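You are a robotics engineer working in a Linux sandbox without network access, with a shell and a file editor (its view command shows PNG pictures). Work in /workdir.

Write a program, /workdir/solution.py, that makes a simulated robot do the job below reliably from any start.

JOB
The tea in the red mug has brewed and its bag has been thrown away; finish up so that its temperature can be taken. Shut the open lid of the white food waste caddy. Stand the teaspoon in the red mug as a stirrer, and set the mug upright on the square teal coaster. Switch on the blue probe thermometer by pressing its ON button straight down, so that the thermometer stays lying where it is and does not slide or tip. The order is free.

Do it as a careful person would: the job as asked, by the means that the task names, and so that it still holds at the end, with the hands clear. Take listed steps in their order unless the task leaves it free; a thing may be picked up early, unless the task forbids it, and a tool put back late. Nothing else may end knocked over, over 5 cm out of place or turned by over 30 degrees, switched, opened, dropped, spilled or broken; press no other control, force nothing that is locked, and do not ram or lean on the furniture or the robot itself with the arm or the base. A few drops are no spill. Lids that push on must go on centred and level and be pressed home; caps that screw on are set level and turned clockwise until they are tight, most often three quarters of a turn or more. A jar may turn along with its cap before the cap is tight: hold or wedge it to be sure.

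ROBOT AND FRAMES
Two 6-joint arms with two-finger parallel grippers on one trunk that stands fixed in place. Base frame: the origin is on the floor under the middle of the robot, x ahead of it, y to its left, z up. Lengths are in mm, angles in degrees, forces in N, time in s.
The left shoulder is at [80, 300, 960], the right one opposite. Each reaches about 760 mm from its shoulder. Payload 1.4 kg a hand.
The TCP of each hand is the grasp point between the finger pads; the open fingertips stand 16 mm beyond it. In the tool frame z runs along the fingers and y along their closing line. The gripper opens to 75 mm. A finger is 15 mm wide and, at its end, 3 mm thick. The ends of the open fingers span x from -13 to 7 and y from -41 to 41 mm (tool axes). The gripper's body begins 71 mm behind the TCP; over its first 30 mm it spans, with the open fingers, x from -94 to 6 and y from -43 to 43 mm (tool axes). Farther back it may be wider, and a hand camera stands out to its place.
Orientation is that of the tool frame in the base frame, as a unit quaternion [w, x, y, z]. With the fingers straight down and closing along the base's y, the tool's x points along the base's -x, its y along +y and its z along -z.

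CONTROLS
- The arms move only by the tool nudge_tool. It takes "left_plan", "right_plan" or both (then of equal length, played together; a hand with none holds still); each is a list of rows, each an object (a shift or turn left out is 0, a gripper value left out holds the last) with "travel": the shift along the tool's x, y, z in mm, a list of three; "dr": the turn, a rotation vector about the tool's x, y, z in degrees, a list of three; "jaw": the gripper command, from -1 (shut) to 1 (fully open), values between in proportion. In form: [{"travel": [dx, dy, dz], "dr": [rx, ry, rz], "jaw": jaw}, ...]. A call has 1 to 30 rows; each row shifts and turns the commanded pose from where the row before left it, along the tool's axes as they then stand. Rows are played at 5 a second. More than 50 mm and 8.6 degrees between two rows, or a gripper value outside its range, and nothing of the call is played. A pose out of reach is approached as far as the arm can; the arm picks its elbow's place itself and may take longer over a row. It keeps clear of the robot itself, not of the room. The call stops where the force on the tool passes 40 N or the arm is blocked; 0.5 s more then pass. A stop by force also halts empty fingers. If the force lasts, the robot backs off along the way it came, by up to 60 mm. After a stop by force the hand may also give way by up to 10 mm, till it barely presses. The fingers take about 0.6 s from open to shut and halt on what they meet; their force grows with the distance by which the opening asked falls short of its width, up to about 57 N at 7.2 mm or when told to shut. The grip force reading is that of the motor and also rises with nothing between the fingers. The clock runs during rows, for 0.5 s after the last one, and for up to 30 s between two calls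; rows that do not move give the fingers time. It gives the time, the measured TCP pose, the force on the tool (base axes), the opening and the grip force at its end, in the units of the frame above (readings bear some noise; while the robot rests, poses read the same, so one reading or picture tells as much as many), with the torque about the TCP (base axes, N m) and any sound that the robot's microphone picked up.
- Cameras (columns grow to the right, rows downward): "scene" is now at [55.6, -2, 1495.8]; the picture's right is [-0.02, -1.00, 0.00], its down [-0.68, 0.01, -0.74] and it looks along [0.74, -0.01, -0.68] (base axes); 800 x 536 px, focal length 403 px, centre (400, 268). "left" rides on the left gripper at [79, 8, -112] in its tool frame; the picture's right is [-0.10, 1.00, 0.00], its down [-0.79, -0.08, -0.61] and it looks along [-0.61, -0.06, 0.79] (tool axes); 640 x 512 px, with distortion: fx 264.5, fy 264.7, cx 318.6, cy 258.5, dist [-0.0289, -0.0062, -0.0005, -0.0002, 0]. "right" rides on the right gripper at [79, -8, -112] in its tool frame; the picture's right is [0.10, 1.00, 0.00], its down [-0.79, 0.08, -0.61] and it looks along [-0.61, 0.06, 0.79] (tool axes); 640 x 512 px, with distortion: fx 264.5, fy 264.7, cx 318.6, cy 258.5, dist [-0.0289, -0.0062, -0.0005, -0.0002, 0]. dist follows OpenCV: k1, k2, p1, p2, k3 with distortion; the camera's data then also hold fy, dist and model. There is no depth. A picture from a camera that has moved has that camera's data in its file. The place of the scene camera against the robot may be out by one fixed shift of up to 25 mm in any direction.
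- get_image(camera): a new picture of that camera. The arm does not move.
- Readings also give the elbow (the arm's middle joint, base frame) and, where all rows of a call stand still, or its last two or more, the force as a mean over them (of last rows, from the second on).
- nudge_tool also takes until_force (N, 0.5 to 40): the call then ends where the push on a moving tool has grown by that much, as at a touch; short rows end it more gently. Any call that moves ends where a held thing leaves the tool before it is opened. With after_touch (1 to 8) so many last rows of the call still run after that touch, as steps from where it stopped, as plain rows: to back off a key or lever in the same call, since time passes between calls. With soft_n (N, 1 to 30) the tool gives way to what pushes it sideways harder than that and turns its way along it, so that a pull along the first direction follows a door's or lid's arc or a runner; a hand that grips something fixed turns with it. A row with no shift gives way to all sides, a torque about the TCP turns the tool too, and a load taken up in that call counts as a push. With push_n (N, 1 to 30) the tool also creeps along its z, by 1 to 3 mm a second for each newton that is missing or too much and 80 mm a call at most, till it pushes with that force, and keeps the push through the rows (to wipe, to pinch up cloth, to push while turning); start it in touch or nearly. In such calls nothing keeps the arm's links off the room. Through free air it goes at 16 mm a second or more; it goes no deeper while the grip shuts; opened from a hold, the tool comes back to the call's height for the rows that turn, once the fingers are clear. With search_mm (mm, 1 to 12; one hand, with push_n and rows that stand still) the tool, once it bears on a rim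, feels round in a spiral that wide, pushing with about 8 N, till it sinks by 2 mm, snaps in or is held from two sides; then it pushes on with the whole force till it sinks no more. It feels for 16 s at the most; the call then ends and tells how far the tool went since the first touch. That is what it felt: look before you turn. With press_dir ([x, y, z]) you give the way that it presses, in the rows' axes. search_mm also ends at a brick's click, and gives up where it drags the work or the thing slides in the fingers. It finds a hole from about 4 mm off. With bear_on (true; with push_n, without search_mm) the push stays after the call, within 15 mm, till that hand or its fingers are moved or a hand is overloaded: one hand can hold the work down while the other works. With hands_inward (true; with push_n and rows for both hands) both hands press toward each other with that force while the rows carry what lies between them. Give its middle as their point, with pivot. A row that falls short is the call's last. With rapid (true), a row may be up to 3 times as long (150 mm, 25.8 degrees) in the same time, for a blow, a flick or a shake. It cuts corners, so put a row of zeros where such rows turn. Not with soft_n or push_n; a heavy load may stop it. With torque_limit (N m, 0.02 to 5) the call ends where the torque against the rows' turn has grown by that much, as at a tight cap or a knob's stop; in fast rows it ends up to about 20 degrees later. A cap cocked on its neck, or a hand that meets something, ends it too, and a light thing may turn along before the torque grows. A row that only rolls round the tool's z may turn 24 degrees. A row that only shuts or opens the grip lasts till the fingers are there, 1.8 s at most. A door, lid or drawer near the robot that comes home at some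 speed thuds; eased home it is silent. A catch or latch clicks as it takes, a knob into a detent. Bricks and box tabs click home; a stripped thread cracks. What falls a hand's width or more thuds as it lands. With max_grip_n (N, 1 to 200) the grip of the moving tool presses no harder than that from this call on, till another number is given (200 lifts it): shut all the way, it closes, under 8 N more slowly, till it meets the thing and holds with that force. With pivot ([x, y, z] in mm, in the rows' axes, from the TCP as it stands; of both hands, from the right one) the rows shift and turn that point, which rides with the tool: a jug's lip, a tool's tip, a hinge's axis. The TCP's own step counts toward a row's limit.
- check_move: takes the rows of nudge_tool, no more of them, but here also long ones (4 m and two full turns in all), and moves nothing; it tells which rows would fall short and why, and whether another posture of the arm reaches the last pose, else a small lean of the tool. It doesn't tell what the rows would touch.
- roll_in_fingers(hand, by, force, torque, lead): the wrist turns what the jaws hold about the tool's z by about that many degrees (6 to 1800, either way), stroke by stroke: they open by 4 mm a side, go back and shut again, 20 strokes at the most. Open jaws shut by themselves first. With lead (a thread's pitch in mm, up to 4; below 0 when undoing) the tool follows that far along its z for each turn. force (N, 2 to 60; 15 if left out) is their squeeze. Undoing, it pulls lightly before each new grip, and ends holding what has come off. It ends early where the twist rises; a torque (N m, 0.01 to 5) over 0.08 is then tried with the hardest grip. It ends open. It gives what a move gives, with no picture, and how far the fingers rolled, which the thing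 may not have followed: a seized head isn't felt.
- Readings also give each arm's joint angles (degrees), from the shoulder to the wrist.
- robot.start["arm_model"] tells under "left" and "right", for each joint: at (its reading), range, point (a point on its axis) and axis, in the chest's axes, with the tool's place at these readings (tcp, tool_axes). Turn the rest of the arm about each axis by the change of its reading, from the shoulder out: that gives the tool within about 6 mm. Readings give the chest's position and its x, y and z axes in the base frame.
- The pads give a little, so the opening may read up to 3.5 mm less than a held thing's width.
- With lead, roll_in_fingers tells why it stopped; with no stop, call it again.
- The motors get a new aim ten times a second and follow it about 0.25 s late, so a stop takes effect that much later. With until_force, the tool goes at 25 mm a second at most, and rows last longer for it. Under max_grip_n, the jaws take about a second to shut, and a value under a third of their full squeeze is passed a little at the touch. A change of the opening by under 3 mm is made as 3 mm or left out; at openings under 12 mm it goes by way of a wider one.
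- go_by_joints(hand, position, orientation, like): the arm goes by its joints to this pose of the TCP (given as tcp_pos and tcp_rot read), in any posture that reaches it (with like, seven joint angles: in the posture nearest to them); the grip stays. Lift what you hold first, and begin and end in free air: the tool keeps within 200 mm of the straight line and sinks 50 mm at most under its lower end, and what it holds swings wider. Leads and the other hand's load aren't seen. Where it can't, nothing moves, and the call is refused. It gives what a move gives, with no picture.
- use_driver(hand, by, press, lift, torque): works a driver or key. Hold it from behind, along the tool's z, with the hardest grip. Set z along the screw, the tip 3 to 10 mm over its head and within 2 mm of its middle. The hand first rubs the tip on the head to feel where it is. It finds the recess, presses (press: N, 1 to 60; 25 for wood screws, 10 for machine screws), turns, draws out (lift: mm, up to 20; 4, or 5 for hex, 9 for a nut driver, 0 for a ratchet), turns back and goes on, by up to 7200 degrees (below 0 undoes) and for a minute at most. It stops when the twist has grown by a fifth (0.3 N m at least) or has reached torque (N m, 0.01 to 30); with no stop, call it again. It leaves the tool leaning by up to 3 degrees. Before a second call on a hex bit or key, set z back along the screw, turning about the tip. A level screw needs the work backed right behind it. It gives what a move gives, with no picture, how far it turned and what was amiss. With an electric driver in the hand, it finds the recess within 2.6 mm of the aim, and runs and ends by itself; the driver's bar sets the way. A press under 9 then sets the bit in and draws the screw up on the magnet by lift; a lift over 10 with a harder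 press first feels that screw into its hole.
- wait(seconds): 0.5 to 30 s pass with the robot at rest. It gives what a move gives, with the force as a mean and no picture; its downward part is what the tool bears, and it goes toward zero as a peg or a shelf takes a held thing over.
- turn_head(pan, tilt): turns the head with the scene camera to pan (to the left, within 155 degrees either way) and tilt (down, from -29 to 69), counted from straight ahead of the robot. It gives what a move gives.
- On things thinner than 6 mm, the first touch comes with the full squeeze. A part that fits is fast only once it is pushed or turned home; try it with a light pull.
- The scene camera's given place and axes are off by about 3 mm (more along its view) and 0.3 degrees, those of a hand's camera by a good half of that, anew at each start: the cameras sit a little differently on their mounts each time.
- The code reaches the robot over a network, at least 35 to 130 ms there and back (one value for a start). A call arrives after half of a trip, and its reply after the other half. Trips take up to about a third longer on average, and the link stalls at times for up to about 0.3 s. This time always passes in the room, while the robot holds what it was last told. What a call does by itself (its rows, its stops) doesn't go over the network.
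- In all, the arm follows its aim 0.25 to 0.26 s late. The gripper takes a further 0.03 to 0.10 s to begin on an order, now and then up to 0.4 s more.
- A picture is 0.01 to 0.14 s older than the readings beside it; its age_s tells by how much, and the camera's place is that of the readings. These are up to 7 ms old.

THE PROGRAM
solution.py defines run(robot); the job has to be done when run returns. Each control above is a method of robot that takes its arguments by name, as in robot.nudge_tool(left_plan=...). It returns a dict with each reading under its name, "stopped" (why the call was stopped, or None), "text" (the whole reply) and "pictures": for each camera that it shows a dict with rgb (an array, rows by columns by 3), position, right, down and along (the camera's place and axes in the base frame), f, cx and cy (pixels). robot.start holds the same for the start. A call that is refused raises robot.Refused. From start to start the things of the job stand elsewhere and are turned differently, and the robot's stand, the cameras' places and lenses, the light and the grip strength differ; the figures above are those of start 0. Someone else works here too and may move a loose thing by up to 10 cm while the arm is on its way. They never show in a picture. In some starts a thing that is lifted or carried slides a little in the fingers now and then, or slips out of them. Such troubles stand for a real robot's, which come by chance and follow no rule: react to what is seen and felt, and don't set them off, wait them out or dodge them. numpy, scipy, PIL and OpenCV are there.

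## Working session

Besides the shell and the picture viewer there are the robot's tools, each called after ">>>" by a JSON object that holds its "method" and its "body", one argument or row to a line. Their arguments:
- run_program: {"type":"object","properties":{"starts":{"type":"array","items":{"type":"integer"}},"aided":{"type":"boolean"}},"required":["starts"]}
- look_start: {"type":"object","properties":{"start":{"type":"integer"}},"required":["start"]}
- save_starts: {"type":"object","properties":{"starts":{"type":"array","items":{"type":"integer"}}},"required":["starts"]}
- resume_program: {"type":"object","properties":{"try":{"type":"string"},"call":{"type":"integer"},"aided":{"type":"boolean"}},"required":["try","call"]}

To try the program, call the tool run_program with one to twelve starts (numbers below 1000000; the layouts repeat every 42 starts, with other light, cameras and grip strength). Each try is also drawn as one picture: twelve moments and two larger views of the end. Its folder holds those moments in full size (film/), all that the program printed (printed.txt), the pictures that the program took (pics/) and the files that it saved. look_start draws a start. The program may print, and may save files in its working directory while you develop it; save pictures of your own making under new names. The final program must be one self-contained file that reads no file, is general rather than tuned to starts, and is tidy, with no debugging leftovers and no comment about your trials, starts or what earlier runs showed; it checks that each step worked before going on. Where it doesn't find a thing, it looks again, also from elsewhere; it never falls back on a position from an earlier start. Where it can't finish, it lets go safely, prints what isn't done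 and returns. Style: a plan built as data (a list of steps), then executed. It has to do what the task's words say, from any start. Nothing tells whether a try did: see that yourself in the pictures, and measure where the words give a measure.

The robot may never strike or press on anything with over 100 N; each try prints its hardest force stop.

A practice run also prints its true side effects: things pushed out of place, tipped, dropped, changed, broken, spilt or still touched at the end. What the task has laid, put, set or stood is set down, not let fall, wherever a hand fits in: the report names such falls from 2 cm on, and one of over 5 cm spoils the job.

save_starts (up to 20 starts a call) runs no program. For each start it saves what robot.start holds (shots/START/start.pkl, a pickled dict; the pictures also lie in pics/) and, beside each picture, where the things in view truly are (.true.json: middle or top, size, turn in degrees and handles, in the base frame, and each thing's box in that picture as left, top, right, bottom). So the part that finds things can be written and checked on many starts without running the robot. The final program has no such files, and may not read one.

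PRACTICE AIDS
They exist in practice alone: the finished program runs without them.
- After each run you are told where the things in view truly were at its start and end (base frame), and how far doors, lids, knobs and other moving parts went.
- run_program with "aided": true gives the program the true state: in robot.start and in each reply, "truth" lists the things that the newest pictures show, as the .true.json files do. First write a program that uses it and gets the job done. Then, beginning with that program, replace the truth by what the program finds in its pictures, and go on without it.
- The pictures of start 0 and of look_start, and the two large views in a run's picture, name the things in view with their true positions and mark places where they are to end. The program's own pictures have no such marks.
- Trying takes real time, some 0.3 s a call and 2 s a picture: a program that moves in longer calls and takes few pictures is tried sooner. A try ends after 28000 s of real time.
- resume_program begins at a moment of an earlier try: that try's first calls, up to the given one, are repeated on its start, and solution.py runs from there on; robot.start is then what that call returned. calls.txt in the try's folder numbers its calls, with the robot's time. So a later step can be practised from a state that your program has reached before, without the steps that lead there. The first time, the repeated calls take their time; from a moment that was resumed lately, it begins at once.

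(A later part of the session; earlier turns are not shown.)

```bash
cd /workdir && cat src/40_see.py src/50_hand.py
```

```text
# ---------------------------------------------------------------- finding things in pictures

# How a colour stands out: weights of red, green and blue, scaled so that a clear edge gives a contrast of 1.
TINTS = {"red": [4, -2, -2], "teal": [-7, 3.5, 3.5], "blue": [-7, 0, 7], "green": [-13, 29, -16]}
# Ranges of hue and the least saturation, to find patches worth a closer look, with the height of their middle.
PATCHES = {"mug": (-16, 14, 0.5, 46), "coaster": (150, 192, 0.3, 6), "thermometer": (190, 225, 0.25, 12),
           "caddy": (58, 125, 0.13, 197)}
# The turns to try at a likely place, and how far to search around it.
HUNTS = {"mug": (range(-180, 180, 12), 24), "coaster": (range(-45, 45, 10), 24), "spoon": ((-6, 0, 6), 4),
         "thermometer": (range(-180, 180, 10), 24), "caddy": (range(-20, 21, 10), 48)}
# The share of its outline that a picture has to bear out for a thing to count as seen.
LEAST_SUPPORT = 0.58

Contour = namedtuple("Contour", "points pixels normals tints leeway share")
Fix = namedtuple("Fix", "pose support")


def contour(view, thing, others=(), spacing=3.0):
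    """Points at which a thing's colours should end in a picture, with the outward normals there."""
    points, ahead, colours = [], [], []
    for part in thing.parts:
        edges = part.outline(thing.pose.local(view.pose.pos)).reshape(-1, 2, 3)
        ends = view.project(thing.pose.carry(edges))
        length = np.minimum(norm(ends[:, 1] - ends[:, 0]), 500)
        at = np.arange(spacing / 2, length.sum(), spacing)
        i = np.searchsorted(np.cumsum(length), at)
        way = edges[i, 0] - edges[i, 1]
        points.append(edges[i, 1] + way * ((np.cumsum(length)[i] - at) / length[i])[:, None])
        ahead.append(points[-1] + 0.1 * unit(way))
        colours += [part.colour] * len(at)
    points, colours = np.vstack(points), np.array(colours, str)
    pixels = view.project(thing.pose.carry(points))
    normals = unit(view.project(thing.pose.carry(np.vstack(ahead))) - pixels)[:, ::-1] * [1, -1]
    rays = view.rays(pixels + np.array([-2.2, -0.7, 0.7, 2.2])[:, None, None] * normals)
    parts = [(t.pose, part) for t in (thing, *others) for part in t.parts]
    runs = [part.hit(pose.local(view.pose.pos), rays @ pose.rot) for pose, part in parts]
    nearest = np.argmin(runs + [np.full(rays.shape[:2], 1e6)], axis=0)
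    across = np.array([part.colour for _, part in parts] + [""])[nearest]
    outward = across[1] == colours
    normals, across = np.where(outward[:, None], normals, -normals), np.where(outward, across, across[::-1])
    tints = np.array([TINTS.get(a, -np.array(TINTS.get(b, [0, 0, 0]))) for a, b in across[1:3].T]).reshape(-1, 3)
    narrow = (np.isin(across[1:3], list(TINTS)) & (across[1:3] != across[::3])).any(axis=0)
    clean = (across[1] == colours) & (across[2] != colours) & ~narrow & (colours != "covered")
    keep = clean & view.shows(pixels - 3 * normals) & view.shows(pixels + 3 * normals)
    leeway = np.maximum(1.5, 1.8 * view.focal[0] / norm(thing.pose.carry(points) - view.pose.pos))[:, None]
    return Contour(points[keep], pixels[keep], normals[keep], tints[keep].astype(np.float32), leeway[keep],
                   keep.sum() / max(clean.sum(), 1))


def contrast(view, pixels, line, reach):
    """How much the picture changes across a contour, in the sense that its colours call for; 1 is a clear edge."""
    inner, outer = (view.colours(pixels + side * reach * line.normals) for side in (-1, 1))
    level = inner.sum(-1) + 30, outer.sum(-1) + 30
    tinted = ((inner - outer) * line.tints).sum(-1) / np.minimum(np.maximum(*level), 1.5 * np.minimum(*level) + 60)
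    return np.where(line.tints.any(-1), tinted, np.abs(np.log((inner + 10) / (outer + 10))).max(axis=-1) / 0.33)


def clarity(view, pixels, line):
    """From 0 to 1, how clearly the picture has an edge at each point of a contour; mere texture doesn't count."""
    def step(offsets):
        ratio = (view.colours(pixels + offsets) + 10) / (view.colours(pixels - offsets) + 10)
        return np.abs(np.log(ratio)).max(axis=-1)

    plain = (step(line.leeway * line.normals) - step(line.leeway * line.normals[:, ::-1] * [1, -1])) / 0.16
    glossy = np.minimum(plain, contrast(view, pixels, line, 2.5 * line.leeway))
    tinted = np.maximum(contrast(view, pixels, line, line.leeway), glossy)
    return np.clip(np.where(line.tints.any(-1), tinted, plain), 0, 1)


def search(view, thing, others, turns, span, step, heights=(0,)):
    """Tries a thing at places and turns around its pose, and gives it in the best."""
    shifts = vectors(*grid(*[np.arange(-span, span + 0.1, step)] * 2, heights))
    size = step * view.focal[0] / norm(thing.pose.pos - view.pose.pos)
    best = -np.inf, thing.pose
    for angle in turns:
        pose = Pose(thing.pose.pos, turn(2, angle) @ thing.pose.rot)
        line = contour(view, thing.at(pose), others, max(2.5, size))
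        pixels = view.project(pose.carry(line.points) + shifts[:, None])
        value = np.clip(contrast(view, pixels, line, max(1.5, 0.7 * size)), -0.2, 1) - 0.4
        score = (value * view.shows(pixels)).sum(axis=1) - 0.004 * abs(angle) - 0.002 * norm(shifts)
        if score.max() > best[0]:
            best = score.max(), pose + shifts[score.argmax()]
    return thing.at(best[1])


def snap(view, thing, others, spread, reaches=(7, 4, 3, 2), pivot=None):
    """Fits a thing's contour to the picture's edges.

    Spread tells how far it may shift and turn, in its own axes or those of a pivot."""
    def moved(x):
        return pivot @ Pose(x[..., :3], from_vector(x[..., 3:])) @ pivot.undone() @ thing.pose

    pivot = pivot or thing.pose
    x, firmness = np.zeros(6), np.diag(1.0 / np.square(spread))
    for reach in reaches:
        line = contour(view, thing.at(moved(x)), others)
        if len(line.points) < 8:
            return Fix(thing.pose, 0.0)
        offsets = np.arange(-reach, reach + 0.1, 0.25)[:, None]
        inner, outer = (view.colours(line.pixels + (offsets[..., None] + side) * line.normals) for side in (-0.8, 0.8))
        slope = np.where(line.tints.any(-1), ((inner - outer) * line.tints).sum(-1), np.abs(inner - outer).sum(-1))
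        found = offsets[(slope * np.exp(-0.5 * (offsets / reach) ** 2)).argmax(axis=0)]
        edge = line.pixels + found * line.normals
        trust = clarity(view, edge, line) * (np.abs(found[:, 0]) < reach)
        for _ in range(4):
            pixels = view.project(moved(x + 0.1 * np.eye(7, 6, -1)).carry(line.points))
            miss = ((pixels - edge) * line.normals).sum(-1)
            slopes, weight = (miss[1:] - miss[0]) / 0.1, 0.4 * trust / (1 + (miss[0] / (0.3 * reach)) ** 2)
            x = x - np.linalg.solve((slopes * weight) @ slopes.T + firmness, (slopes * weight) @ miss[0] + firmness @ x)
    return Fix(moved(x), clarity(view, pixels[0], line).mean() * min(1.0, 0.4 + 1.5 * line.share))


def plainness(view, spoon):
    """The share of a spoon's length along which the ground is alike on both its sides."""
    x = np.linspace(-70, 70, 20)
    sides = vectors(x, np.where(x > 20, 21, 13) * np.array([[1], [-1]]), 0)
    pixels = view.project(spoon.carry(sides))
    light = np.log(view.colours(pixels).sum(axis=-1) + 30)
    return np.mean((np.abs(light[0] - light[1]) < 0.45) | ~view.shows(pixels).all(axis=0))


def patch_seeds(view, thing):
    """Places on the worktop that lie under patches of the thing's colour."""
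    low, high, saturation, height = PATCHES[thing.name]
    hue, strength, light = np.moveaxis(cv2.cvtColor(view.smooth, cv2.COLOR_RGB2HSV), -1, 0)
    mask = (np.abs(wrap(hue - (low + high) / 2)) < (high - low) / 2) & (strength > saturation) & (light > 35)
    mask = cv2.morphologyEx(mask.astype(np.uint8) * view.clear, cv2.MORPH_CLOSE, np.ones((3, 3)))
    _, _, stats, middles = cv2.connectedComponentsWithStats(cv2.morphologyEx(mask, cv2.MORPH_OPEN, np.ones((3, 3))))
    places = view.on_level(middles[1:], WORKTOP + height)
    area = stats[1:, cv2.CC_STAT_AREA] * (view.pose.local(places)[:, 2] / view.focal[0]) ** 2
    likely = (area > 500) & (area < 20000) & in_bounds(places)
    back = 55 if thing.name == "caddy" else 0
    return [lying(x + back, y, 0) for x, y, _ in places[likely][np.argsort(-area[likely])[:5]]]


def in_bounds(places):
    """Whether places lie in the part of the worktop that the work could be on."""
    return (places[..., 0] > 300) & (places[..., 0] < 900) & (np.abs(places[..., 1]) < 620)


def spoon_seeds(view, spoon, others, count=10):
    """Poses in which the spoon's outline runs along edges of the worktop as seen from above."""
    cell = 2.0
    x, y = np.meshgrid(np.arange(300, 860, cell), np.arange(-480, 480, cell), indexing="ij")
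    pixels = view.project(vectors(x, y, WORKTOP + 5))
    free = view.masked([other.pose.carry(part.points) for other in others for part in other.parts], margin=2)
    shown = cv2.erode(free.shows(pixels).astype(np.uint8), np.ones((3, 3)))
    light = np.log(view.colours(pixels) + 10)
    slope = ((cv2.Sobel(light, cv2.CV_32F, 0, 1) + 1j * cv2.Sobel(light, cv2.CV_32F, 1, 0)) ** 2).mean(axis=-1)
    edges = (shown * slope / (np.abs(slope) + 0.25)).astype(np.complex64)
    above = copy.copy(view)
    above.pose = Pose(np.array([0, 0, WORKTOP + view.focal[0]]), turn(0, 180))
    above.clear = np.ones_like(view.clear)
    line = contour(above, spoon.at(lying(0, 0, 0)), spacing=2)
    yaws, scores = np.arange(0, 360, 4), []
    for yaw in yaws:
        kernel = np.zeros((75, 75), np.complex64)
        cells = np.round(apply(turn(2, yaw), line.points)[:, :2] / cell).astype(int) + 37
        np.add.at(kernel, tuple(cells.T), np.exp(2j * np.radians(yaw - bearing(line.normals))))
        scores.append(sum(cv2.filter2D(part(edges).copy(), -1, part(kernel).copy()) for part in (np.real, np.imag)))
    best, seeds = np.max(scores, axis=0) * (x < 790), []
    for _ in range(count):
        i, j = np.unravel_index(best.argmax(), best.shape)
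        seeds.append(lying(x[i, j], y[i, j], yaws[np.argmax([score[i, j] for score in scores])]))
        best[max(i - 12, 0):i + 13, max(j - 12, 0):j + 13] = -np.inf
    return seeds


def front_edge(view):
    """The x of the worktop's front edge, where the dark top ends above the pale doors."""
    x, y = np.meshgrid(np.arange(250, 560, 2.0), np.arange(-260, 260, 4.0), indexing="ij")
    pixels = view.project(vectors(x, y, WORKTOP - 30))
    light, shown = np.log(view.colours(pixels).sum(axis=-1) + 30), view.shows(pixels)
    drop = np.clip(light[:-6] - light[6:], -0.6, 0.6) * shown[:-6] * shown[6:]
    return x[drop.sum(axis=1).argmax() + 3, 0]


def refine(view, thing, others, turns, span):
    """The best fit of a thing that stands on the worktop within a span of its pose."""
    thing = search(view, thing, others, turns, span, span / 4)
    again = turns if thing.name == "mug" else (-6, -3, 0, 3, 6)
    thing = search(view, thing, others, again, 6, 2, heights=(-6, 0, 6))
    return snap(view, thing, others, [30, 30, 5, 0.3, 0.3, 10])


def hunt(view, thing, others):
    """Fits of a thing at each likely place in a picture."""
    seeds = spoon_seeds(view, thing, others) if thing.name == "spoon" else patch_seeds(view, thing)
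    fits = [refine(view, thing.at(seed), others, *HUNTS[thing.name]) for seed in seeds]
    return [Fix(pose, support * (plainness(view, pose) if thing.name == "spoon" else 1)) for pose, support in fits]


def best_fit(fits):
    return max(fits, key=lambda fix: fix.support, default=Fix(None, 0.0))


def lid_opening(view, lid, caddy):
    """The angle at which a caddy's lid stands."""
    trials = [lid.at(caddy.pose @ lid_pose(angle)) for angle in range(0, 81, 4)]
    fix = best_fit(snap(view, trial, [caddy], [0.7, 0.7, 0.7, 0.1, 10, 0.1], (5, 3, 2)) for trial in trials)
    return to_vector(caddy.pose.rot.T @ fix.pose.rot)[1], fix.support


def handle_scores(view, mug, others, yaws):
    """How much a picture speaks for a mug's handle pointing in each of some directions."""
    scores = []
    for yaw in yaws:
        line = contour(view, mug.at(Pose(mug.pose.pos, turn(2, yaw))), others)
        scores.append((clarity(view, line.pixels, line) - 0.5) @ (norm(line.points[:, :2]) > 42))
    return np.array(scores)


def stirrer_support(view, spoon, mug):
    """How well a picture bears out a spoon that stands in the mug with its flat side toward the camera."""
    mouth, view, fits = view.masked([mug.carry(disc(35, MUG_HEIGHT))]), copy.copy(view), []
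    wall = view.masked([mug.carry(np.vstack([disc(39, 0), disc(39, MUG_HEIGHT)]))])
    view.clear = np.where(mouth.clear, wall.clear, view.clear)
    for side, aside, lean in zip(*grid((0, 180), range(-54, 55, 9), (10, 19, 28, 37))):
        heading = bearing(mug.local(view.pose.pos)) + side + aside
        rot = turn(2, heading) @ turn(1, 90 + lean)
        at_rim = [SPOON_TIP[0] - (MUG_HEIGHT - MUG_FLOOR) / np.cos(np.radians(lean)), 0, 4]
        pose = mug @ Pose(33 * along(heading) + MUG_HEIGHT * UP - rot @ at_rim, rot)
        fits.append(snap(view, spoon.at(pose), [], [3, 3, 2, 3, 3, 4], (4, 2)))
    return best_fit(fits).support


def covered_lining(view, mug):
    """Square millimetres of a mug's mouth in which something stands before its plain lining, above the tea."""
    x, y = grid(*[np.arange(-30, 31, 1.5)] * 2)
    mouth, eye = vectors(x, y, MUG_HEIGHT), mug.local(view.pose.pos)
    on_tea = norm((mouth + (mouth - eye) * 38 / max(eye[2] - MUG_HEIGHT, 1))[:, :2]) < 35
    pixels = view.project(mug.carry(mouth))
    keep = (np.hypot(x, y) < 30) & ~on_tea & view.shows(pixels)
    if keep.sum() < 300 or unit(eye - MUG_HEIGHT * UP)[2] < 0.25:
        return 0.0
    light, shading = np.log(view.colours(pixels[keep]) + 10), vectors(1, x, y, x * x, x * y, y * y)[keep]
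    miss = np.abs(light - np.median(light, axis=0)).max(axis=1)
    for _ in range(3):
        plain = miss <= np.percentile(miss, 75)
        miss = np.abs(light - shading @ np.linalg.lstsq(shading[plain], light[plain], rcond=None)[0]).max(axis=1)
    return 1.5 ** 2 * (miss > 0.3).sum()


# ---------------------------------------------------------------- one arm

STIFFNESS = np.array([80.0, 80.0, 80.0, 10.0, 10.0, 10.0])
FRICTION = np.array([0.2, 0.55, 0.4, 0.3, 0.3, 0.28])
FINGER_BALLS = 10
# Balls around an arm: the link, the percentage of its length, the way out of its back, and the radius.
ARM_BALLS = np.array([[0, 40, 0, 50], [0, 70, 0, 50], [1, 0, 0, 55], [1, 10, 50, 58], [1, 32, 40, 48], [1, 55, 27, 44],
                      [1, 78, 13, 44], [2, 0, 0, 52], [2, 100, 0, 45], [2, 95, 45, 45], [2, 95, 73, 45]])


def gripper_outline(opening):
    """Convex pieces of the gripper, as corner points in the tool's axes."""
    half = opening / 2
    finger = np.array([[7, 0, 16], [-13, 0, 16], [7, 4, 16], [-13, 4, 16], [7, 0, -30], [7, 12, -30],
                       [-8, 0, -71], [-8, 28, -71], [-80, 0, -71], [-80, 28, -71]], float) + [0, half, 0]
    reach = max(48, half + 28)
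    return [finger, finger * [1, -1, 1], box([-94, -reach, -90], [-2, reach, -68]),
            box([-80, -45, -200], [-8, 45, -90])]


def fingertip(rot):
    """The way from the TCP to the lowest point of the fingertips, for tool axes."""
    tips = Pose(np.zeros(3), rot).carry([[7, 0, 14], [2, 0, 16], [-5, 0, 15]])
    return np.take_along_axis(tips, tips[..., 2:].argmin(axis=-2)[..., None], axis=-2)[..., 0, :]


class Hand:
    """One arm. Its poses are the read ones, turned by the joints' measured zero errors."""

    def __init__(self, robot, side):
        self.robot, self.side = robot, side
        self.sign = 1 if side == "left" else -1
        self.linkage = Linkage(robot.start["arm_model"][side], np.array(robot.start["chest position"]))
        self.errors, self.offset, self.heard = np.zeros(6), np.zeros(3), ""
        self.take(robot.start)
        self.mount = self.pose().undone() @ View(robot.start["pictures"][side]).pose
        self.aim, self.drag, self.force, self.adrift = self.here, np.zeros(6), np.zeros(3), False
        self.load, self.slipped, self.way_out, self.other = None, False, None, None

    def take(self, reply):
        """Keeps a reply's readings."""
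        w, x, y, z = reply[f"{self.side}_tcp_rot"]
        read = Pose(np.array(reply[f"{self.side}_tcp_pos"]), Rotation.from_quat([x, y, z, w]).as_matrix())
        self.here, self.opening = self.linkage.angles(read), reply[f"{self.side}_grip_width"]
        self.heard += str(reply.get("heard", ""))

    def pose(self, angles=None):
        """The tool's true pose, now or at the given joint angles."""
        return self.linkage.pose((self.here if angles is None else angles) + self.errors) + -self.offset

    def angles(self, pose):
        return self.linkage.angles(pose + self.offset) - self.errors

    def balls(self, angles, opening):
        """Middles and radii of balls that cover the fingers, the hand with its camera, and the arm."""
        finger = np.array([[1, 2, 8, 9], [-3, 4, -12, 14], [-10, 7, -34, 20], [-22, 10, -55, 26], [-58, 10, -58, 20]])
        finger = finger + [0, opening / 2, 0, 0]
        body = [[-18, 26, -86, 25], [-18, -26, -86, 25], [-72, 26, -86, 32], [-72, -26, -86, 32], [-50, 0, -125, 46],
                [86, self.mount.pos[1], -121, 23], [52, 0, -126, 16], [18, 0, -132, 16]]
        tool, joints = np.vstack([finger, finger * [1, -1, 1, 1], body]), self.linkage.joints(angles)
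        link, share, outward, radii = ARM_BALLS.T
        start, run = joints[..., link, :], np.diff(joints, axis=-2)[..., link, :]
        back = np.cross(unit(run), along(angles[..., [0]] + 90))
        arm = start + share[:, None] / 100 * run + outward[:, None] * back
        return np.concatenate([self.pose(angles).carry(tool[:, :3]), arm], axis=-2), np.r_[tool[:, 3], radii]

    def calibrate(self, sightings):
        """Fits the zero errors to pairs of joint angles and the tool's axes seen there; gives the misfit."""
        angles, seen = (np.array(part) for part in zip(*sightings))
        joints, spread = [0, 3, 4, 5], np.array([0.7, 2.0, 2.0, 5.0])

        def misses(x):
            rot = self.linkage.pose(angles + np.bincount(joints, x, 6)).rot
            return np.r_[to_vector(rot @ inverse(seen)).ravel(), 0.2 * x / spread]

        fit = least_squares(misses, np.zeros(4), loss="soft_l1", f_scale=0.3)
        self.errors = np.bincount(joints, fit.x, 6)
        # The read place is about right in the middle of the workspace.
        middle = self.linkage.angles(Pose(np.array([480, 200 * self.sign, 950]), aimed(-15 * self.sign, 20)))
        self.offset = self.linkage.pose(middle + self.errors).pos - self.linkage.pose(middle).pos
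        return np.sort(norm(fit.fun[:-4].reshape(-1, 3)))

    def look(self):
        """A picture from this hand's camera, with its pose corrected and the gripper masked."""
        view = View(self.robot.get_image(camera=self.side)["pictures"][self.side])
        self.here = self.linkage.angles(view.pose @ self.mount.undone())
        view.pose = self.pose() @ self.mount
        for piece in gripper_outline(self.opening):
            view.hide(self.pose().carry(piece), margin=4)
        return view

    def give(self, angles, force):
        """How far the soft joints' aim must lead them for the tool to exert a force, or to bear its load."""
        point = self.load[1].pos if self.load and force[2] > 0 else np.zeros(3)
        return np.degrees(apply(self.linkage.levers(angles, point), force) / STIFFNESS)

    def halt(self, reply):
        """A stop resets the aims of both arms to about where they stand."""
        self.take(reply)
        self.aim, self.force, self.adrift = self.here, np.zeros(3), True

    def reckon(self):
        """Regains the aim after a stop: at the end of a free move it leads the joints by their friction."""
        if self.adrift and not self.load:
            self.aim, self.adrift = self.here + self.drag, False

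    def send(self, rows):
        for i in range(0, len(rows), 30):
            try:
                reply = self.robot.nudge_tool(**{f"{self.side}_plan": rows[i:i + 30]})
                why = reply["stopped"] or next((key for key in reply if "as far as" in key), None)
            except self.robot.Refused as refusal:
                reply, why = self.robot.wait(seconds=0.5), refusal
            self.take(reply)
            if why:
                self.halt(reply)
                self.other.halt(reply)
                self.slipped = self.load is not None and "left the tool" in str(why)
                raise Trouble(f"the {self.side} arm was stopped ({why})")

    def play(self, aims):
        """Sends joint aims as rows."""
        aims = self.linkage.within_limits(aims)
        pos, rot = self.linkage.pose(np.vstack([self.aim, aims]))
        rows = []
        for i in range(len(aims)):
            shift, twist, axes = pos[i + 1] - pos[i], to_vector(rot[i].T @ rot[i + 1]), rot[i]
            count = int(max(norm(shift) / 48, norm(twist) / 8.4)) + 1
            for _ in range(count):
                rows.append({"travel": (axes.T @ shift / count).tolist(), "dr": (twist / count).tolist()})
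                axes = axes @ from_vector(twist / count)
        self.aim = aims[-1]
        self.send(rows + [{"travel": [0, 0, 0]}])

    def follow(self, path, force=None, trim=False):
        """Goes through joint angles, a row each, leading the joints by their friction and load.

        A lead beyond friction fades on the way, unless the move is a small trim."""
        force = self.force if force is None else force
        lead = self.aim - self.here - self.give(self.here, self.force)
        drag = np.clip(lead, -FRICTION, FRICTION)
        rest, last, aims = lead - drag, self.here, []
        for i, angles in enumerate(path):
            share = (i + 1) / len(path)
            drag = drag + (0.6 if trim else 1) * (np.clip(drag + 4 * (angles - last), -FRICTION, FRICTION) - drag)
            give = self.give(angles, self.force + share * (force - self.force))
            aims.append(angles + give + drag + rest * (1 if trim else 1 - share))
            last = angles
        self.force, self.drag = force, drag
        self.play(np.array(aims))

    def go(self, pose, step=20.0, force=None):
        """Goes straight to a pose."""
        path = self.angles(straight(self.pose(), pose, step))
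        if self.linkage.slack(path[-1]) < -3:
            raise Trouble(f"a pose is out of the {self.side} arm's reach")
        self.follow(path, force)

    def settle(self, pose, within=1.2, tries=5):
        """Takes out what the soft joints left between the tool and a pose; gives what remains."""
        for _ in range(tries):
            now = self.pose()
            if max(norm(pose.pos - now.pos), norm(to_vector(pose.rot @ now.rot.T))) < within:
                break
            self.follow([self.here + 0.8 * (self.angles(pose) - self.here)], trim=True)
        return norm(pose.pos - self.pose().pos)

    def exert(self, force, rows=2):
        """Changes the force that the tool exerts where it stands."""
        change, self.force = self.give(self.here, force) - self.give(self.here, self.force), force
        self.play(self.aim + np.outer(np.arange(1, rows + 1) / rows, change))

    def set_jaws(self, opening):
        if abs(opening - self.opening) > 2:
            self.send([{"jaw": opening / 37.5 - 1}] * 3)
        return self.opening

    def leave(self):
        """Stops pressing and backs out of the thing that it works at."""
        way, self.way_out = self.way_out, None
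        if way is not None:
            if self.force.any():
                self.exert(np.zeros(3), rows=3)
            self.follow(self.angles(straight(self.pose(), self.pose() + way, 8)))
```

```bash
cd /workdir && cat src/60_plan.py; ls dev runs; cat dev/sub.py; cat dev/t_plan.py; cat dev/show.py; cat dev/odd.py
```

```text
# ---------------------------------------------------------------- keeping clear

def curve(controls, share):
    """Points on cubic curves, given by four control points each."""
    rest = 1 - share
    return np.hstack([rest ** 3, 3 * rest ** 2 * share, 3 * rest * share ** 2, share ** 3]) @ controls


def detours(start, end, spread, dice):
    """Batches of control points from start to end: the straight way first, then ever wider bends."""
    line = start + np.linspace(0, 1, 4)[:, None] * (end - start)
    yield line[None]
    for scale in (0.4, 1.0, 1.0, 1.6, 2.2):
        bend = dice.normal(size=(120, 1, len(start))) + 0.6 * dice.normal(size=(120, 4, len(start)))
        yield line + scale * bend * spread * np.array([0, 1, 1, 0])[:, None]


class Space:
    """What stands in the arms' way, and ways around it."""

    def __init__(self):
        makers = make_mug, make_caddy, make_lid, make_coaster, make_thermometer, make_spoon
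        self.things = {thing.name: thing for thing in (make() for make in makers)}
        self.room, self.front = [], None
        self.dice = np.random.default_rng(0)

    def known(self, but=()):
        return [t for t in self.things.values() if t.pose is not None and t.name not in but]

    def room_for(self, thing, poses, but=()):
        """The gap that a thing would leave to the other things, in each of its poses."""
        middles = poses.carry(thing.balls[:, :3])
        gaps = [(other.gap(middles) - thing.balls[:, 3]).min(axis=-1) for other in self.known([thing.name, *but])]
        return np.min(gaps + [np.full(middles.shape[:-2], 200.0)], axis=0)

    def clearance(self, hand, angles, opening=None, touching=(), but=(), load=None):
        """The gap that an arm and its load leave, at each set of angles; the fingers may be touching things.

        The other arm's corner counts as an obstacle, and so does the arm's upright axis, where it would swing about."""
        middles, radii = hand.balls(angles, hand.opening if opening is None else opening)
        off_axis = norm((hand.linkage.joints(angles)[..., 3:, :] - hand.linkage.base)[..., :2])
        gaps = [np.maximum(middles[..., 0] - 380, middles[..., 1] * hand.sign + 300) - radii, off_axis - 110]
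        if load or hand.load:
            thing, hold = load or hand.load
            but, poses = [thing.name, *but], hand.pose(angles) @ hold
            gaps.append(self.room_for(thing, poses, touching)[..., None])
            if "worktop" not in touching:
                gaps.append(poses.carry(thing.balls[:, :3])[..., 2] - thing.balls[:, 3] - WORKTOP)
        for thing in self.known(but) + self.room:
            first = FINGER_BALLS if thing.name in touching else 0
            gaps.append(thing.gap(middles[..., first:, :]) - radii[first:])
        return np.concatenate(gaps, axis=-1).min(axis=-1)

    def strain(self, hand, tools, spare=0, **options):
        """How awkward each pose of the tool is; infinite where the arm cannot take it with millimetres to spare."""
        angles = hand.angles(tools)
        slack = hand.linkage.slack(angles) - spare / 2
        gap = np.zeros(slack.shape)
        gap[slack > 2] = self.clearance(hand, angles[slack > 2], **options) - spare / 2
        return np.where(gap > 5, 3 / np.maximum(slack, 2) + 8 / np.maximum(gap, 5), np.inf)

    def tightness(self, hand, paths, margin, **options):
        """By how much each path of joint angles comes too near to things; its ends may be near."""
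        gaps, places = self.clearance(hand, paths, **options), hand.pose(paths).pos
        allowed = [gaps[:, [i]] - 4 + 0.1 * norm(places - places[:, [i]]) for i in (0, -1)]
        return (np.minimum(np.minimum(*allowed), margin) - gaps).max(axis=1)

    def travel(self, hand, goal, margin=25):
        """Takes an arm through free air to a pose."""
        share, end = np.linspace(0, 1, 30)[:, None], hand.angles(goal)
        if hand.linkage.slack(end) < -2:
            raise Trouble(f"a pose is out of the {hand.side} arm's reach")
        for controls in detours(hand.here, end, np.array([20, 20, 30, 30, 20, 25]), self.dice):
            controls[:, 1:3] = hand.linkage.within_limits(controls[:, 1:3])
            paths = curve(controls, share)
            length = norm(np.diff(hand.pose(paths).pos, axis=1)).sum(axis=1)
            sweep = np.abs(np.diff(paths, axis=1)).max(axis=2).sum(axis=1)
            cost = np.where(self.tightness(hand, paths, margin) <= 0, length / 24 + sweep / 4.5, np.inf)
            best = cost.argmin()
            if np.isfinite(cost[best]):
                hand.follow(curve(controls[best], eased(max(length[best] / 24, sweep[best] / 4.5))))
                return hand.reckon()
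        raise Trouble(f"no free way for the {hand.side} arm")

    def level_way(self, hand, load, start, end, lifted, margin=14):
        """Joint angles, a row each, that take a load upright and low between two poses; None if there is no way.

        The way leads around things if it can, and else in an arch over the flat ones."""
        def arm_at(controls, share):
            x, y, z, yaw = np.moveaxis(curve(controls, share), -1, 0)
            return hand.angles(lying(x, y, yaw, z) @ load[1].undone())

        share, turned = np.linspace(0, 1, 24)[:, None], wrap(end.yaw - start.yaw)
        for arch, twist in zip(*grid([0, 30] if lifted else [0], [turned, turned - 360 * np.sign(turned)])):
            ends = np.r_[start.pos, start.yaw], np.r_[end.pos, start.yaw + twist]
            for controls in detours(*ends, [50, 50, 0, 12], self.dice):
                controls[:, 1:3, 2] += arch
                paths, places = arm_at(controls, share), curve(controls, share)
                slack = hand.linkage.slack(paths)
                fits = slack.min(axis=1) > min(slack[0, 0], slack[0, -1], 2) - 3
                fits &= places[..., 0].min(axis=1) > min(self.front + 60, start.pos[0], end.pos[0]) - 1
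                fits[fits] = self.tightness(hand, paths[fits], margin, opening=10, load=load,
                                            touching=["worktop", "coaster"] if lifted else ["worktop"]) <= 0
                if fits.any():
                    rows = np.where(fits, norm(np.diff(places * [1, 1, 1, 3], axis=1)).sum(axis=1) / 12, np.inf)
                    return arm_at(controls[rows.argmin()], eased(rows.min() + 1))
        return None

    def vantage(self, hands, points, distance, steep=55, avoid=()):
        """The hand and the tool's pose that best show some points, from another side than the places to avoid."""
        middle, best = points.mean(axis=0), (np.inf, None, None)
        for hand in hands:
            swing, pitch, roll, away = grid(range(-60, 61, 15), range(-10, 95, 10), range(-60, 61, 30),
                                            distance * np.array([0.85, 1, 1.2, 1.45, 1.8]))
            rot = aimed(bearing(middle - hand.linkage.base) + swing, pitch, roll)
            sight = apply(rot, [-0.2, 0, 0.98])
            eye = middle - away[:, None] * sight
            tool = Pose(eye - apply(rot, hand.mount.pos), rot)
            angles = hand.angles(tool)
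            local = (points - eye[:, None]) @ (rot @ hand.mount.rot)
            across, down = local[..., 0] / local[..., 2], local[..., 1] / local[..., 2]
            cost = 6 * ((np.abs(across) > 1) | (down < -0.88) | (down > -0.17)).mean(axis=1)
            cost += away / distance + np.abs(np.degrees(np.arcsin(-sight[:, 2])) - steep) / 30
            cost += (np.abs(swing) + np.abs(roll)) / 150 + 0.2 * (hand.sign * middle[1] < 0)
            for place in avoid:
                cost += 5 * np.maximum(1 - np.abs(wrap(bearing(eye - middle) - bearing(place - middle))) / 50, 0)
            usable = np.flatnonzero(hand.linkage.slack(angles) > 6)
            usable = usable[self.clearance(hand, angles[usable]) > 35]
            line = middle + np.linspace(0.3, 1, 8)[:, None] * (eye[usable, None] - middle)
            for thing in self.known():
                cost[usable] += 3 * (thing.gap(line).min(axis=1) < 15) * (thing.gap(middle) > 5)
            if len(usable) and cost[usable].min() < best[0]:
                best = cost[usable].min(), hand, tool.pick(usable[cost[usable].argmin()])
        if best[1] is None:
            raise Trouble("no place to look from")
        return best[1:]
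dev:
base0.py
c1.py
cal0.py
common.py
e1.py
e2.py
e3.py
e4.py
e5.py
e6.py
err1.py
err2.py
exp_common.py
kin0.py
lib.py
lib0.py
mont.py
odd.py
show.py
sub.py
t_arm.py
t_bias.py
t_fing.py
t_fit.py
t_fr.py
t_hold.py
t_hold2.py
t_hold3.py
t_lid.py
t_lies.py
t_man.py
t_path.py
t_plan.py
t_pos.py
t_scene.py
t_shape.py
t_shape2.py
t_stir.py
t_stir2.py
t_stir3.py
t_stir4.py
t_stir5.py
t_stir6.py
t_stirpics.py
t_stirset.py
t_touch.py
t_turn.py
t_way.py
trace.py
x_aims.py
x_handle.py
x_lid.py
x_path.py

runs:
003_start0
004_start0
004_start3
004_start4
005_start6
006_start2
006_start6
007_start1
007_start6
008_start5
009_start14
009_start2
010_start0
011_start11
011_start17
011_start19
011_start22
011_start30
011_start7
012_start8
013_start19
013_start3
014_start3
015_start17
015_start22
015_start30
015_start4
016_start11
016_start20
016_start22
016_start29
016_start4
016_start6
016_start7
016_start9
017_start0
017_start18
018_start0
018_start20
018_start22
018_start28
018_start4
018_start7
019_start28
019_start43
019_start44
019_start47
019_start50
019_start52
019_start61
019_start64
020_start47
021_start47
022_start64
023_start64
024_start64
025_start64
026_start64
027_start64
028_start64
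029_start29
029_start44
029_start47
029_start61
029_start64
030_start45
030_start48
030_start51
030_start53
030_start54
030_start55
030_start56
030_start57
030_start58
030_start85
030_start92
030_start94
031_start55
031_start57
032_start59
032_start60
032_start63
032_start65
032_start66
032_start67
032_start68
032_start69
032_start72
032_start73
032_start86
032_start88
def sub(p,*pairs):
    s=open('/workdir/'+p).read()
    for a,b in zip(pairs[::2],pairs[1::2]):
        assert s.count(a)==1,(p,a,s.count(a))
        s=s.replace(a,b)
    open('/workdir/'+p,'w').write(s)
exec(open('/workdir/dev/lib.py').read())
def world(s):
    st=pickle.load(open(f'shots/{s}/start.pkl','rb')); T=truth_poses(json.load(open(f'shots/{s}/pics/000_scene.true.json'))['things'])
    class R: start=st
    K=Kitchen(R)
    for n,t in K.things.items():
        if n!='lid': t.pose=lying(*T[n][:4])+np.array([float(sys.argv[2]) if len(sys.argv)>2 else 0,0,0])
    K.things['lid'].pose=K.things['caddy'].pose@lid_pose(0)
    K.front=T['caddy'][0]-285; K.room=make_room(K.front,K.things['caddy']); return K
def fake_move(K,thing,handling,move,target):
    if move is None: raise Trouble('x')
    hand,grasp,place,entry,final=move
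    if final and thing.name=='mug' and K.shortfall: K.log+=f' SHORT{K.shortfall:.0f}'
    a=thing.pose@grasp.tool; b=place@grasp.tool
    K.log+=f" {hand.side[0].upper()}({grasp.tool.pos[0]:.0f},p{180-a.tilt:.0f}{'' if grasp.lifts else ' drag'}{' short' if grasp.opening==36 else ''}{' handle' if grasp.opening==40 else ''}{' cant%.0f'%((30-grasp.opening)*4) if grasp.opening<30 else ''} e{hand.angles(a)[2]:.0f}/{hand.angles(b)[2]:.0f})"+(f">p{180-b.tilt:.0f}" if final else f">{place.pos[0]:.0f},{place.pos[1]:.0f},{place.yaw:.0f}")
    hand.load=thing,grasp.tool.undone(); hand.opening=10; hand.follow=lambda *a,**k:None; entry=entry*grasp.lifts
    hand.here=hand.angles(a+handling.height*UP*grasp.lifts)
    try:
        if place.tilt>40: K.travel(hand,b+entry)
    except Trouble as e: K.log+=' NOWAY'
    hand.load=None; thing.pose=place; K.final=final
make_move=fake_move
if len(sys.argv)>1:
  for s in eval(sys.argv[1]):
    K=world(s); K.log=f'{s:2d}'; t=time.time()
    for act in (move_mug,move_spoon):
        K.final=False; K.log+=' |'
        try:
            for i in range(4):
                act(K)
                if K.final: break
        except Trouble as e: K.log+=' FAIL'
    print(K.log,'%.0fs'%(time.time()-t),flush=True)
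# show.py run idx[:name] ...  -> whole pictures with the believed things drawn
exec(open('/workdir/dev/lib.py').read())
def getlog(run): return pickle.load(open(glob.glob(f'/workdir/runs/{run}*/log.pkl')[0],'rb'))
class FK(Kitchen):
    def __init__(s,e):
        Space.__init__(s); s.front=e['front']; s.lid_angle=75
        for n,p in e['poses'].items():
            if n in s.things: s.things[n].pose=p and Pose(*p)
        if s.front and s.things['caddy'].pose is not None: s.room=make_room(s.front,s.things['caddy'])
def whole(e,scale=.75,lines=True):
    v=unpack(e['view']); K=FK(e)
    im=(255*(v.rgb[...,::-1]/255.)**.75).astype(np.uint8); im[v.clear==0]//=2
    if lines:
      for t in K.known():
        if (v.pose.local(t.corners())[:,2]>10).all(): draw(im,v,t)
    if im.shape[1]==800: im=im[12:524,80:720]
    return cv2.resize(im,None,fx=scale,fy=scale,interpolation=cv2.INTER_AREA)
if __name__=='__main__' and len(sys.argv)>2:
    ims=[]
    for a in sys.argv[1:]:
        if '_' in a: L=getlog(a); continue
        ims.append(label(whole(L[int(a)]),a+' '+L[int(a)]['why']))
    sheet(ims,min(4,len(ims)))
# odd.py RUNPREFIX -> the trace lines that look out of the ordinary
import sys,glob,re
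for d in sorted(sum([glob.glob(f'/workdir/runs/{a}*') for a in sys.argv[1:]],[])):
    try: L=open(d+'/trace.txt').read().splitlines()
    except OSError: print(d,'no trace'); continue
    mv=' '.join(m[1][0]+m[2][0].upper()+m[3]+('' if m[4]=='True' else 'drag') for l in L for m in [re.search(r'MOVE (\w+) (\w+) at .* (p\d+) open \d+ lifts (\w+)',l)] if m)
    print('==',d.split('/')[-1],mv,'|',' '.join(l.split()[-1] for l in L if 'stirrer' in l),'|',' '.join(' '.join(l.split()[2:]) for l in L if 'PRESSED' in l),'|',L[-1].strip())
    for l in L:
        m=re.search(r'err \[(-?\d+), (-?\d+), (-?\d+)\] yaw (-?\d+) tilt (\d+)/(\d+)',l); odd=l[:1] in 'WN'
        if m:
            x,y,z,yaw,a,b=map(int,m.groups()); up=a>40
            odd|=max(abs(x),abs(y))>10 or (not up and (abs(yaw)>14 and 'inspect mug' not in l and 'glance mug' not in l or max(a,b)>7)) or (up and abs(a-b)>5)
        s=re.search(r'sup (\d\.\d+)',l)
        if s and float(s[1])<.66 and 'hold' not in l: odd=True
        if 'glance' in l: odd=True
        m=re.search(r'lid (-?[\d.]+) sup \S+ true (-?[\d.]+)',l)
        if m and (abs(float(m[1])-float(m[2]))>2.5 or 1<float(m[2])<70): odd=True
        if odd: print(l)
```

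```bash
cd /workdir && tail -60 runs/032_start86/trace.txt; cat dev/trace.py; python dev/show.py 032_start86 94 95 96 99
```

```text
 338   #47 inspect spoon r sup 0.94 dz 1 moved 1 err [4, -3, 0] yaw 0 tilt 0/0
 338 MOVE spoon right at [-44.  -0.  16.] p10 open 30 lifts True -> [ 771. -299.  979.] yaw -0 p88 final True e45/64
While trying to stand the teaspoon in the mug: the mug is not where it was
 354   #50 inspect spoon r sup 0.95 dz -0 moved 0 err [4, -2, 0] yaw 0 tilt 0/0
 354 MOVE spoon right at [-44.  -0.  16.] p10 open 30 lifts True -> [ 771. -299.  979.] yaw -0 p88 final True e45/64
While trying to stand the teaspoon in the mug: the mug is not where it was
 368   #53 inspect thermometer r sup 0.96 dz -5 moved 2 err [5, -2, 0] yaw -0 tilt 0/0
 368 EASIEST ['thermometer', 'worktop'] right p11
 372   #54 track thermometer r sup 0.98 dz 0 moved 1 err [5, -1, 0] yaw -0 tilt 0/0
 378   heard click
 378    at -3.0 [ 0.1 -1.2  0.5] 1.8 err [5, -1, 0] yaw -0 tilt 0/0
 380    at -6.0 [-0.2 -0.7 -1.4] 3.0 err [5, -1, 0] yaw -0 tilt 0/0
 383 PRESSED right p11 -6.0
 392   #56 inspect caddy l sup 0.91 dz -7 moved 13 err [13, -6, 0] yaw 2 tilt 0/0
 392   lid 1.5 sup 0.76 true -0.0
 416   #60 inspect mug r sup 0.77 dz 14 moved 12 err [21, -24, 17] yaw 157 tilt 0/25
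 416   #60 mug_is_on_coaster coaster S sup 0.94 dz -13 moved 5 err [-4, 9, 0] yaw -0 tilt 0/0
 437   #63 inspect mug r sup 0.74 dz -3 moved 18 err [34, -12, 17] yaw 143 tilt 0/25
 437   handle err [34, -12, 17] yaw 142 tilt 0/25
 437 MOVE mug right at [-2. 32. 91.] p66 open 36 lifts False -> [ 600. -200.  900.] yaw 119 p66 final False e28/81
While trying to set the mug on the coaster: the mug is not where it was
 463   #66 inspect coaster r sup 1.00 dz -9 moved 16 err [7, -2, 0] yaw -0 tilt 0/0
 478   #69 inspect mug r sup 0.71 dz -0 moved 23 err [11, -9, 23] yaw -2 tilt 0/25
 478   #69 mug_is_on_coaster coaster S sup 0.87 dz 0 moved 4 err [6, -6, 0] yaw -0 tilt 0/0
 496   #71 glance mug S sup 0.80 dz 6 moved 20 err [38, -17, 17] yaw 131 tilt 0/25
While trying to set the mug on the coaster: cannot get a close view of the mug
 530   #77 inspect mug r sup 0.58 dz -2 moved 20 err [50, -2, 17] yaw 156 tilt 0/25
 530   handle err [50, -2, 17] yaw 154 tilt 0/25
 530 MOVE mug right at [60. -0. 77.] p72 open 40 lifts True -> [ 729. -277.  906.] yaw -158 p72 final True e33/75
 534   #78 track coaster r sup 0.98 dz 2 moved 4 err [7, -1, 0] yaw -0 tilt 0/0
While trying to set the mug on the coaster: the mug is not where it was
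 551   #81 inspect coaster r sup 0.98 dz 1 moved 1 err [7, -2, 0] yaw -0 tilt 0/0
 553   #82 inspect mug r sup 0.59 dz -2 moved 5 err [51, -8, 17] yaw 153 tilt 0/25
 553   handle err [51, -8, 17] yaw 154 tilt 0/25
 553 MOVE mug right at [60. -0. 77.] p72 open 40 lifts True -> [ 730. -273.  906.] yaw -158 p72 final True e34/75
While trying to set the mug on the coaster: the mug is not where it was
 571   #85 inspect coaster r sup 0.97 dz 3 moved 0 err [7, -2, 0] yaw -0 tilt 0/0
 573   #86 inspect mug r sup 0.61 dz -2 moved 2 err [49, -7, 17] yaw 155 tilt 0/25
 573   handle err [49, -7, 17] yaw 154 tilt 0/25
 573 MOVE mug right at [60. -0. 77.] p72 open 40 lifts True -> [ 730. -273.  906.] yaw -158 p72 final True e34/74
While trying to set the mug on the coaster: the mug is not where it was
 591   #89 inspect spoon r sup 0.96 dz 3 moved 0 err [4, -2, 0] yaw 0 tilt 0/0
 591 MOVE spoon right at [-44.  -0.  16.] p10 open 30 lifts True -> [ 793. -292.  973.] yaw -0 p88 final True e45/55
 599   #90 track spoon r sup 0.76 dz -1 moved 3 err [4, -6, 0] yaw -0 tilt 0/0
 610   #91 hold w 11.4 sup 0.89 shift [ 2. -1. -2.] turn [-1. -1.  1.] z 926 err [3, -5, 0] yaw -0 tilt 1/2
 616   #92 hold w 11.4 sup 0.83 shift [ 0. -0. -0.] turn [-0. -0. -0.] z 1068 err [8, -6, 73] yaw -3 tilt 97/96
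 616   #93 glance mug S sup 0.84 dz -12 moved 53 err [12, -3, 0] yaw 167 tilt 0/0
While trying to stand the teaspoon in the mug: the mug is not where it was
 648   #95 inspect spoon r sup 0.93 dz 2 moved 3 err [3, -2, 0] yaw 0 tilt 0/0
 648 MOVE spoon right at [-44.  -0.  16.] p10 open 30 lifts True -> [ 732. -268.  979.] yaw -107 p80 final True e44/67
While trying to stand the teaspoon in the mug: the mug is not where it was
 666   #98 inspect spoon r sup 0.93 dz 1 moved 0 err [3, -2, 0] yaw 0 tilt 0/0
 666 MOVE spoon right at [-44.  -0.  16.] p10 open 30 lifts True -> [ 732. -269.  979.] yaw -117 p80 final True e44/68
While trying to stand the teaspoon in the mug: the mug is not where it was
 683   #101 inspect spoon r sup 0.93 dz -0 moved 0 err [3, -2, 0] yaw 0 tilt 0/0
 683 MOVE spoon right at [-46.   0.  16.] p20 open 30 lifts True -> [ 729. -269.  979.] yaw -0 p78 final True e49/69
While trying to stand the teaspoon in the mug: the mug is not where it was
Not done: set the mug on the coaster; stand the teaspoon in the mug
{'name': 'probe thermometer button', 'centre': [505.0, -184.0, 918.0], 'handles': [[505.0, -184.0, 921.0]], 'moves': 'slides', 'axis': [0.0, 0.0, -1.0], 'now': -0.0, 'shut_open': [0.0, 3.0]}
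 694 END 103 cpu 123 real 1877
import builtins as _b
TRACE=[]
def print(*a):
    t=' '.join(map(str,a)); TRACE.append(t)
    if t[:1] in 'WNT': _b.print(tt(),t)
import time; T0=time.time(); LOG=[]; NOW={'T':{}, 't':0}
def tt(): return f"{NOW['t']:4.0f}"
class Spy:
    def __init__(s,r): s.r=r; s.start=r.start; s.Refused=r.Refused
    def __getattr__(s,n):
        f=getattr(s.r,n)
        def g(**k):
            o=f(**k); NOW['t']=o.get('t',NOW['t'])
            if o.get('truth'): NOW['T']={**NOW['T'],**truth_poses(o['truth'])}
            for x in o.get('truth') or []:
                if 'button' in x['name']: NOW['B']=x
            if o.get('heard'): print(tt(),'  heard',o['heard'])
            return o
        return g
def err(name,pose):
    T=NOW['T'].get(name)
    if pose is None or T is None: return ''
    y=wrap(pose.yaw-T[2]); y=wrap(4*y)/4 if name=='coaster' else y
    return f"err {(pose.pos-[T[0],T[1],T[3]]).round().astype(int).tolist()} yaw {y:.0f} tilt {pose.tilt:.0f}/{T[4]:.0f}"
import sys as _s
def keep(cam,view,hand=None):
    f=_s._getframe(2); K=NOW['K']
    LOG.append(dict(cam=cam,why=f.f_code.co_name,name=f.f_locals.get('name'),view=pack(view),T=dict(NOW['T']),t=NOW['t'],front=K.front,
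      poses={n:t.pose and tuple(t.pose) for n,t in K.things.items()},here=hand and hand.here,tool=hand and tuple(hand.pose()),load=hand and hand.load and hand.load[0].name))
_look=Hand.look
def look(s): v=_look(s); keep(s.side,v,s); return v
Hand.look=look
_scene=Kitchen.scene
def scene(s): v=_scene(s); keep('scene',v); return v
Kitchen.scene=scene
_init=Kitchen.__init__
def init(s,r): _init(s,r); NOW['K']=s
Kitchen.__init__=init
_bf=best_fit
def best_fit(fits):
    f=_bf(fits); NOW['sup']=f.support; return f
_note=Kitchen.note
def note(s,name,pose,view,hand=None):
    b=s.things[name].pose; _note(s,name,pose,view,hand); why=_s._getframe(1).f_code.co_name
    if s.room: print(tt(),f"  #{len(LOG)-1} {why} {name} {hand.side[0] if hand else 'S'} sup {NOW['sup']:.2f} dz {pose.pos[2]-s.things[name].pose.pos[2]:.0f} moved {apart(b,pose) if b else 0:.0f}",err(name,s.things[name].pose))
Kitchen.note=note
_al=Kitchen.align
def align(s,v):
    o=[h.offset for h in s.hands]; _al(s,v); print(tt(),'align',s.scene_shift,[a-h.offset for a,h in zip(o,s.hands)],[h.errors[3:] for h in s.hands])
Kitchen.align=align
_fm=first_move
def first_move(K,thing,*a):
    r=_fm(K,thing,*a)
    hand,grasp,place,entry,final=r; A=thing.pose@grasp.tool; B=place@grasp.tool
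    print(tt(),f"MOVE {thing.name} {hand.side} at {grasp.tool.pos.round()} p{180-A.tilt:.0f} open {grasp.opening:.0f} lifts {grasp.lifts} -> {place.pos.round()} yaw {place.yaw:.0f} p{180-B.tilt:.0f} final {final} e{hand.angles(A)[2]:.0f}/{hand.angles(B)[2]:.0f}"); return r
_snap=snap
def snap(*a,**k):
    f=_snap(*a,**k); NOW['sup']=f.support; NOW['snap']=max(f.support,NOW.get('snap',0))
    if _s._getframe(1).f_code.co_name=='pull_lid': print(tt(),f"  #{len(LOG)-1} lid track {f.support:.2f}",f.pose.pos-NOW['K'].things['lid'].pose.pos)
    return f
_rf=refine
def refine(*a):
    f=_rf(*a); NOW['sup']=f.support; return f
_ea=easiest
def easiest(K,tools,*a):
    h,i=_ea(K,tools,*a); print(tt(),'EASIEST',a[1],h.side,'p%.0f'%(180-tools.pick((i,0)).tilt)); return h,i
_ch=check_hold
def check_hold(hand,H):
    th,h0=hand.load; NOW['snap']=0; _ch(hand,H); d=h0.undone()@hand.load[1]
    print(tt(),f"  #{len(LOG)-1} hold w {hand.opening} sup {NOW['snap']:.2f} shift {d.pos.round()} turn {to_vector(d.rot).round()} z {th.pose.pos[2]:.0f}",err(th.name,th.pose))
_lo=lid_opening
def lid_opening(*a):
    r=_lo(*a); print(tt(),f"  lid {r[0]:.1f} sup {r[1]:.2f} true {NOW['T'].get('lid')}"); return r
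_pd=press_down
def press_down(hand,rot,*a):
    NOW['spot']=a[0]-fingertip(rot); _pd(hand,rot,*a); NOW['spot']=None; print(tt(),'PRESSED',hand.side,'p%.0f'%(180-Pose(0,rot).tilt),NOW.get('F'))
_ex=Hand.exert
def exert(s,force,rows=2):
    if NOW.get('spot') is not None: print(tt(),'   at',s.force[2],s.pose().pos-NOW['spot'],NOW.get('B',{}).get('now'),err('thermometer',NOW['K'].things['thermometer'].pose))
    _ex(s,force,rows)
    if force.any(): NOW['F']=force[2]
Hand.exert=exert
_sa=stirrer_support
def stirrer_support(*a):
    r=_sa(*a); print(tt(),f"  #{len(LOG)-1} stirrer {r:.2f}"); return r
_cl=covered_lining
def covered_lining(*a):
    r=_cl(*a); print(tt(),f"  #{len(LOG)-1} stirrer lining {r:.0f}"); return r
_fh=Kitchen.find_handle
def find_handle(s,v):
    _fh(s,v); print(tt(),'  handle',err('mug',s.things['mug'].pose))
Kitchen.find_handle=find_handle
_run=run
def run(robot):
    if robot.start.get('truth'): NOW['T']=truth_poses(robot.start['truth'])
    try: _run(Spy(robot))
    finally: print(NOW.get('B')); print(tt(),'END',len(LOG),'cpu %.0f real %.0f'%(time.process_time(),time.time()-T0)); pickle.dump(LOG,open('log.pkl','wb')); open('trace.txt','w').write('\n'.join(TRACE)+'\n')
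```

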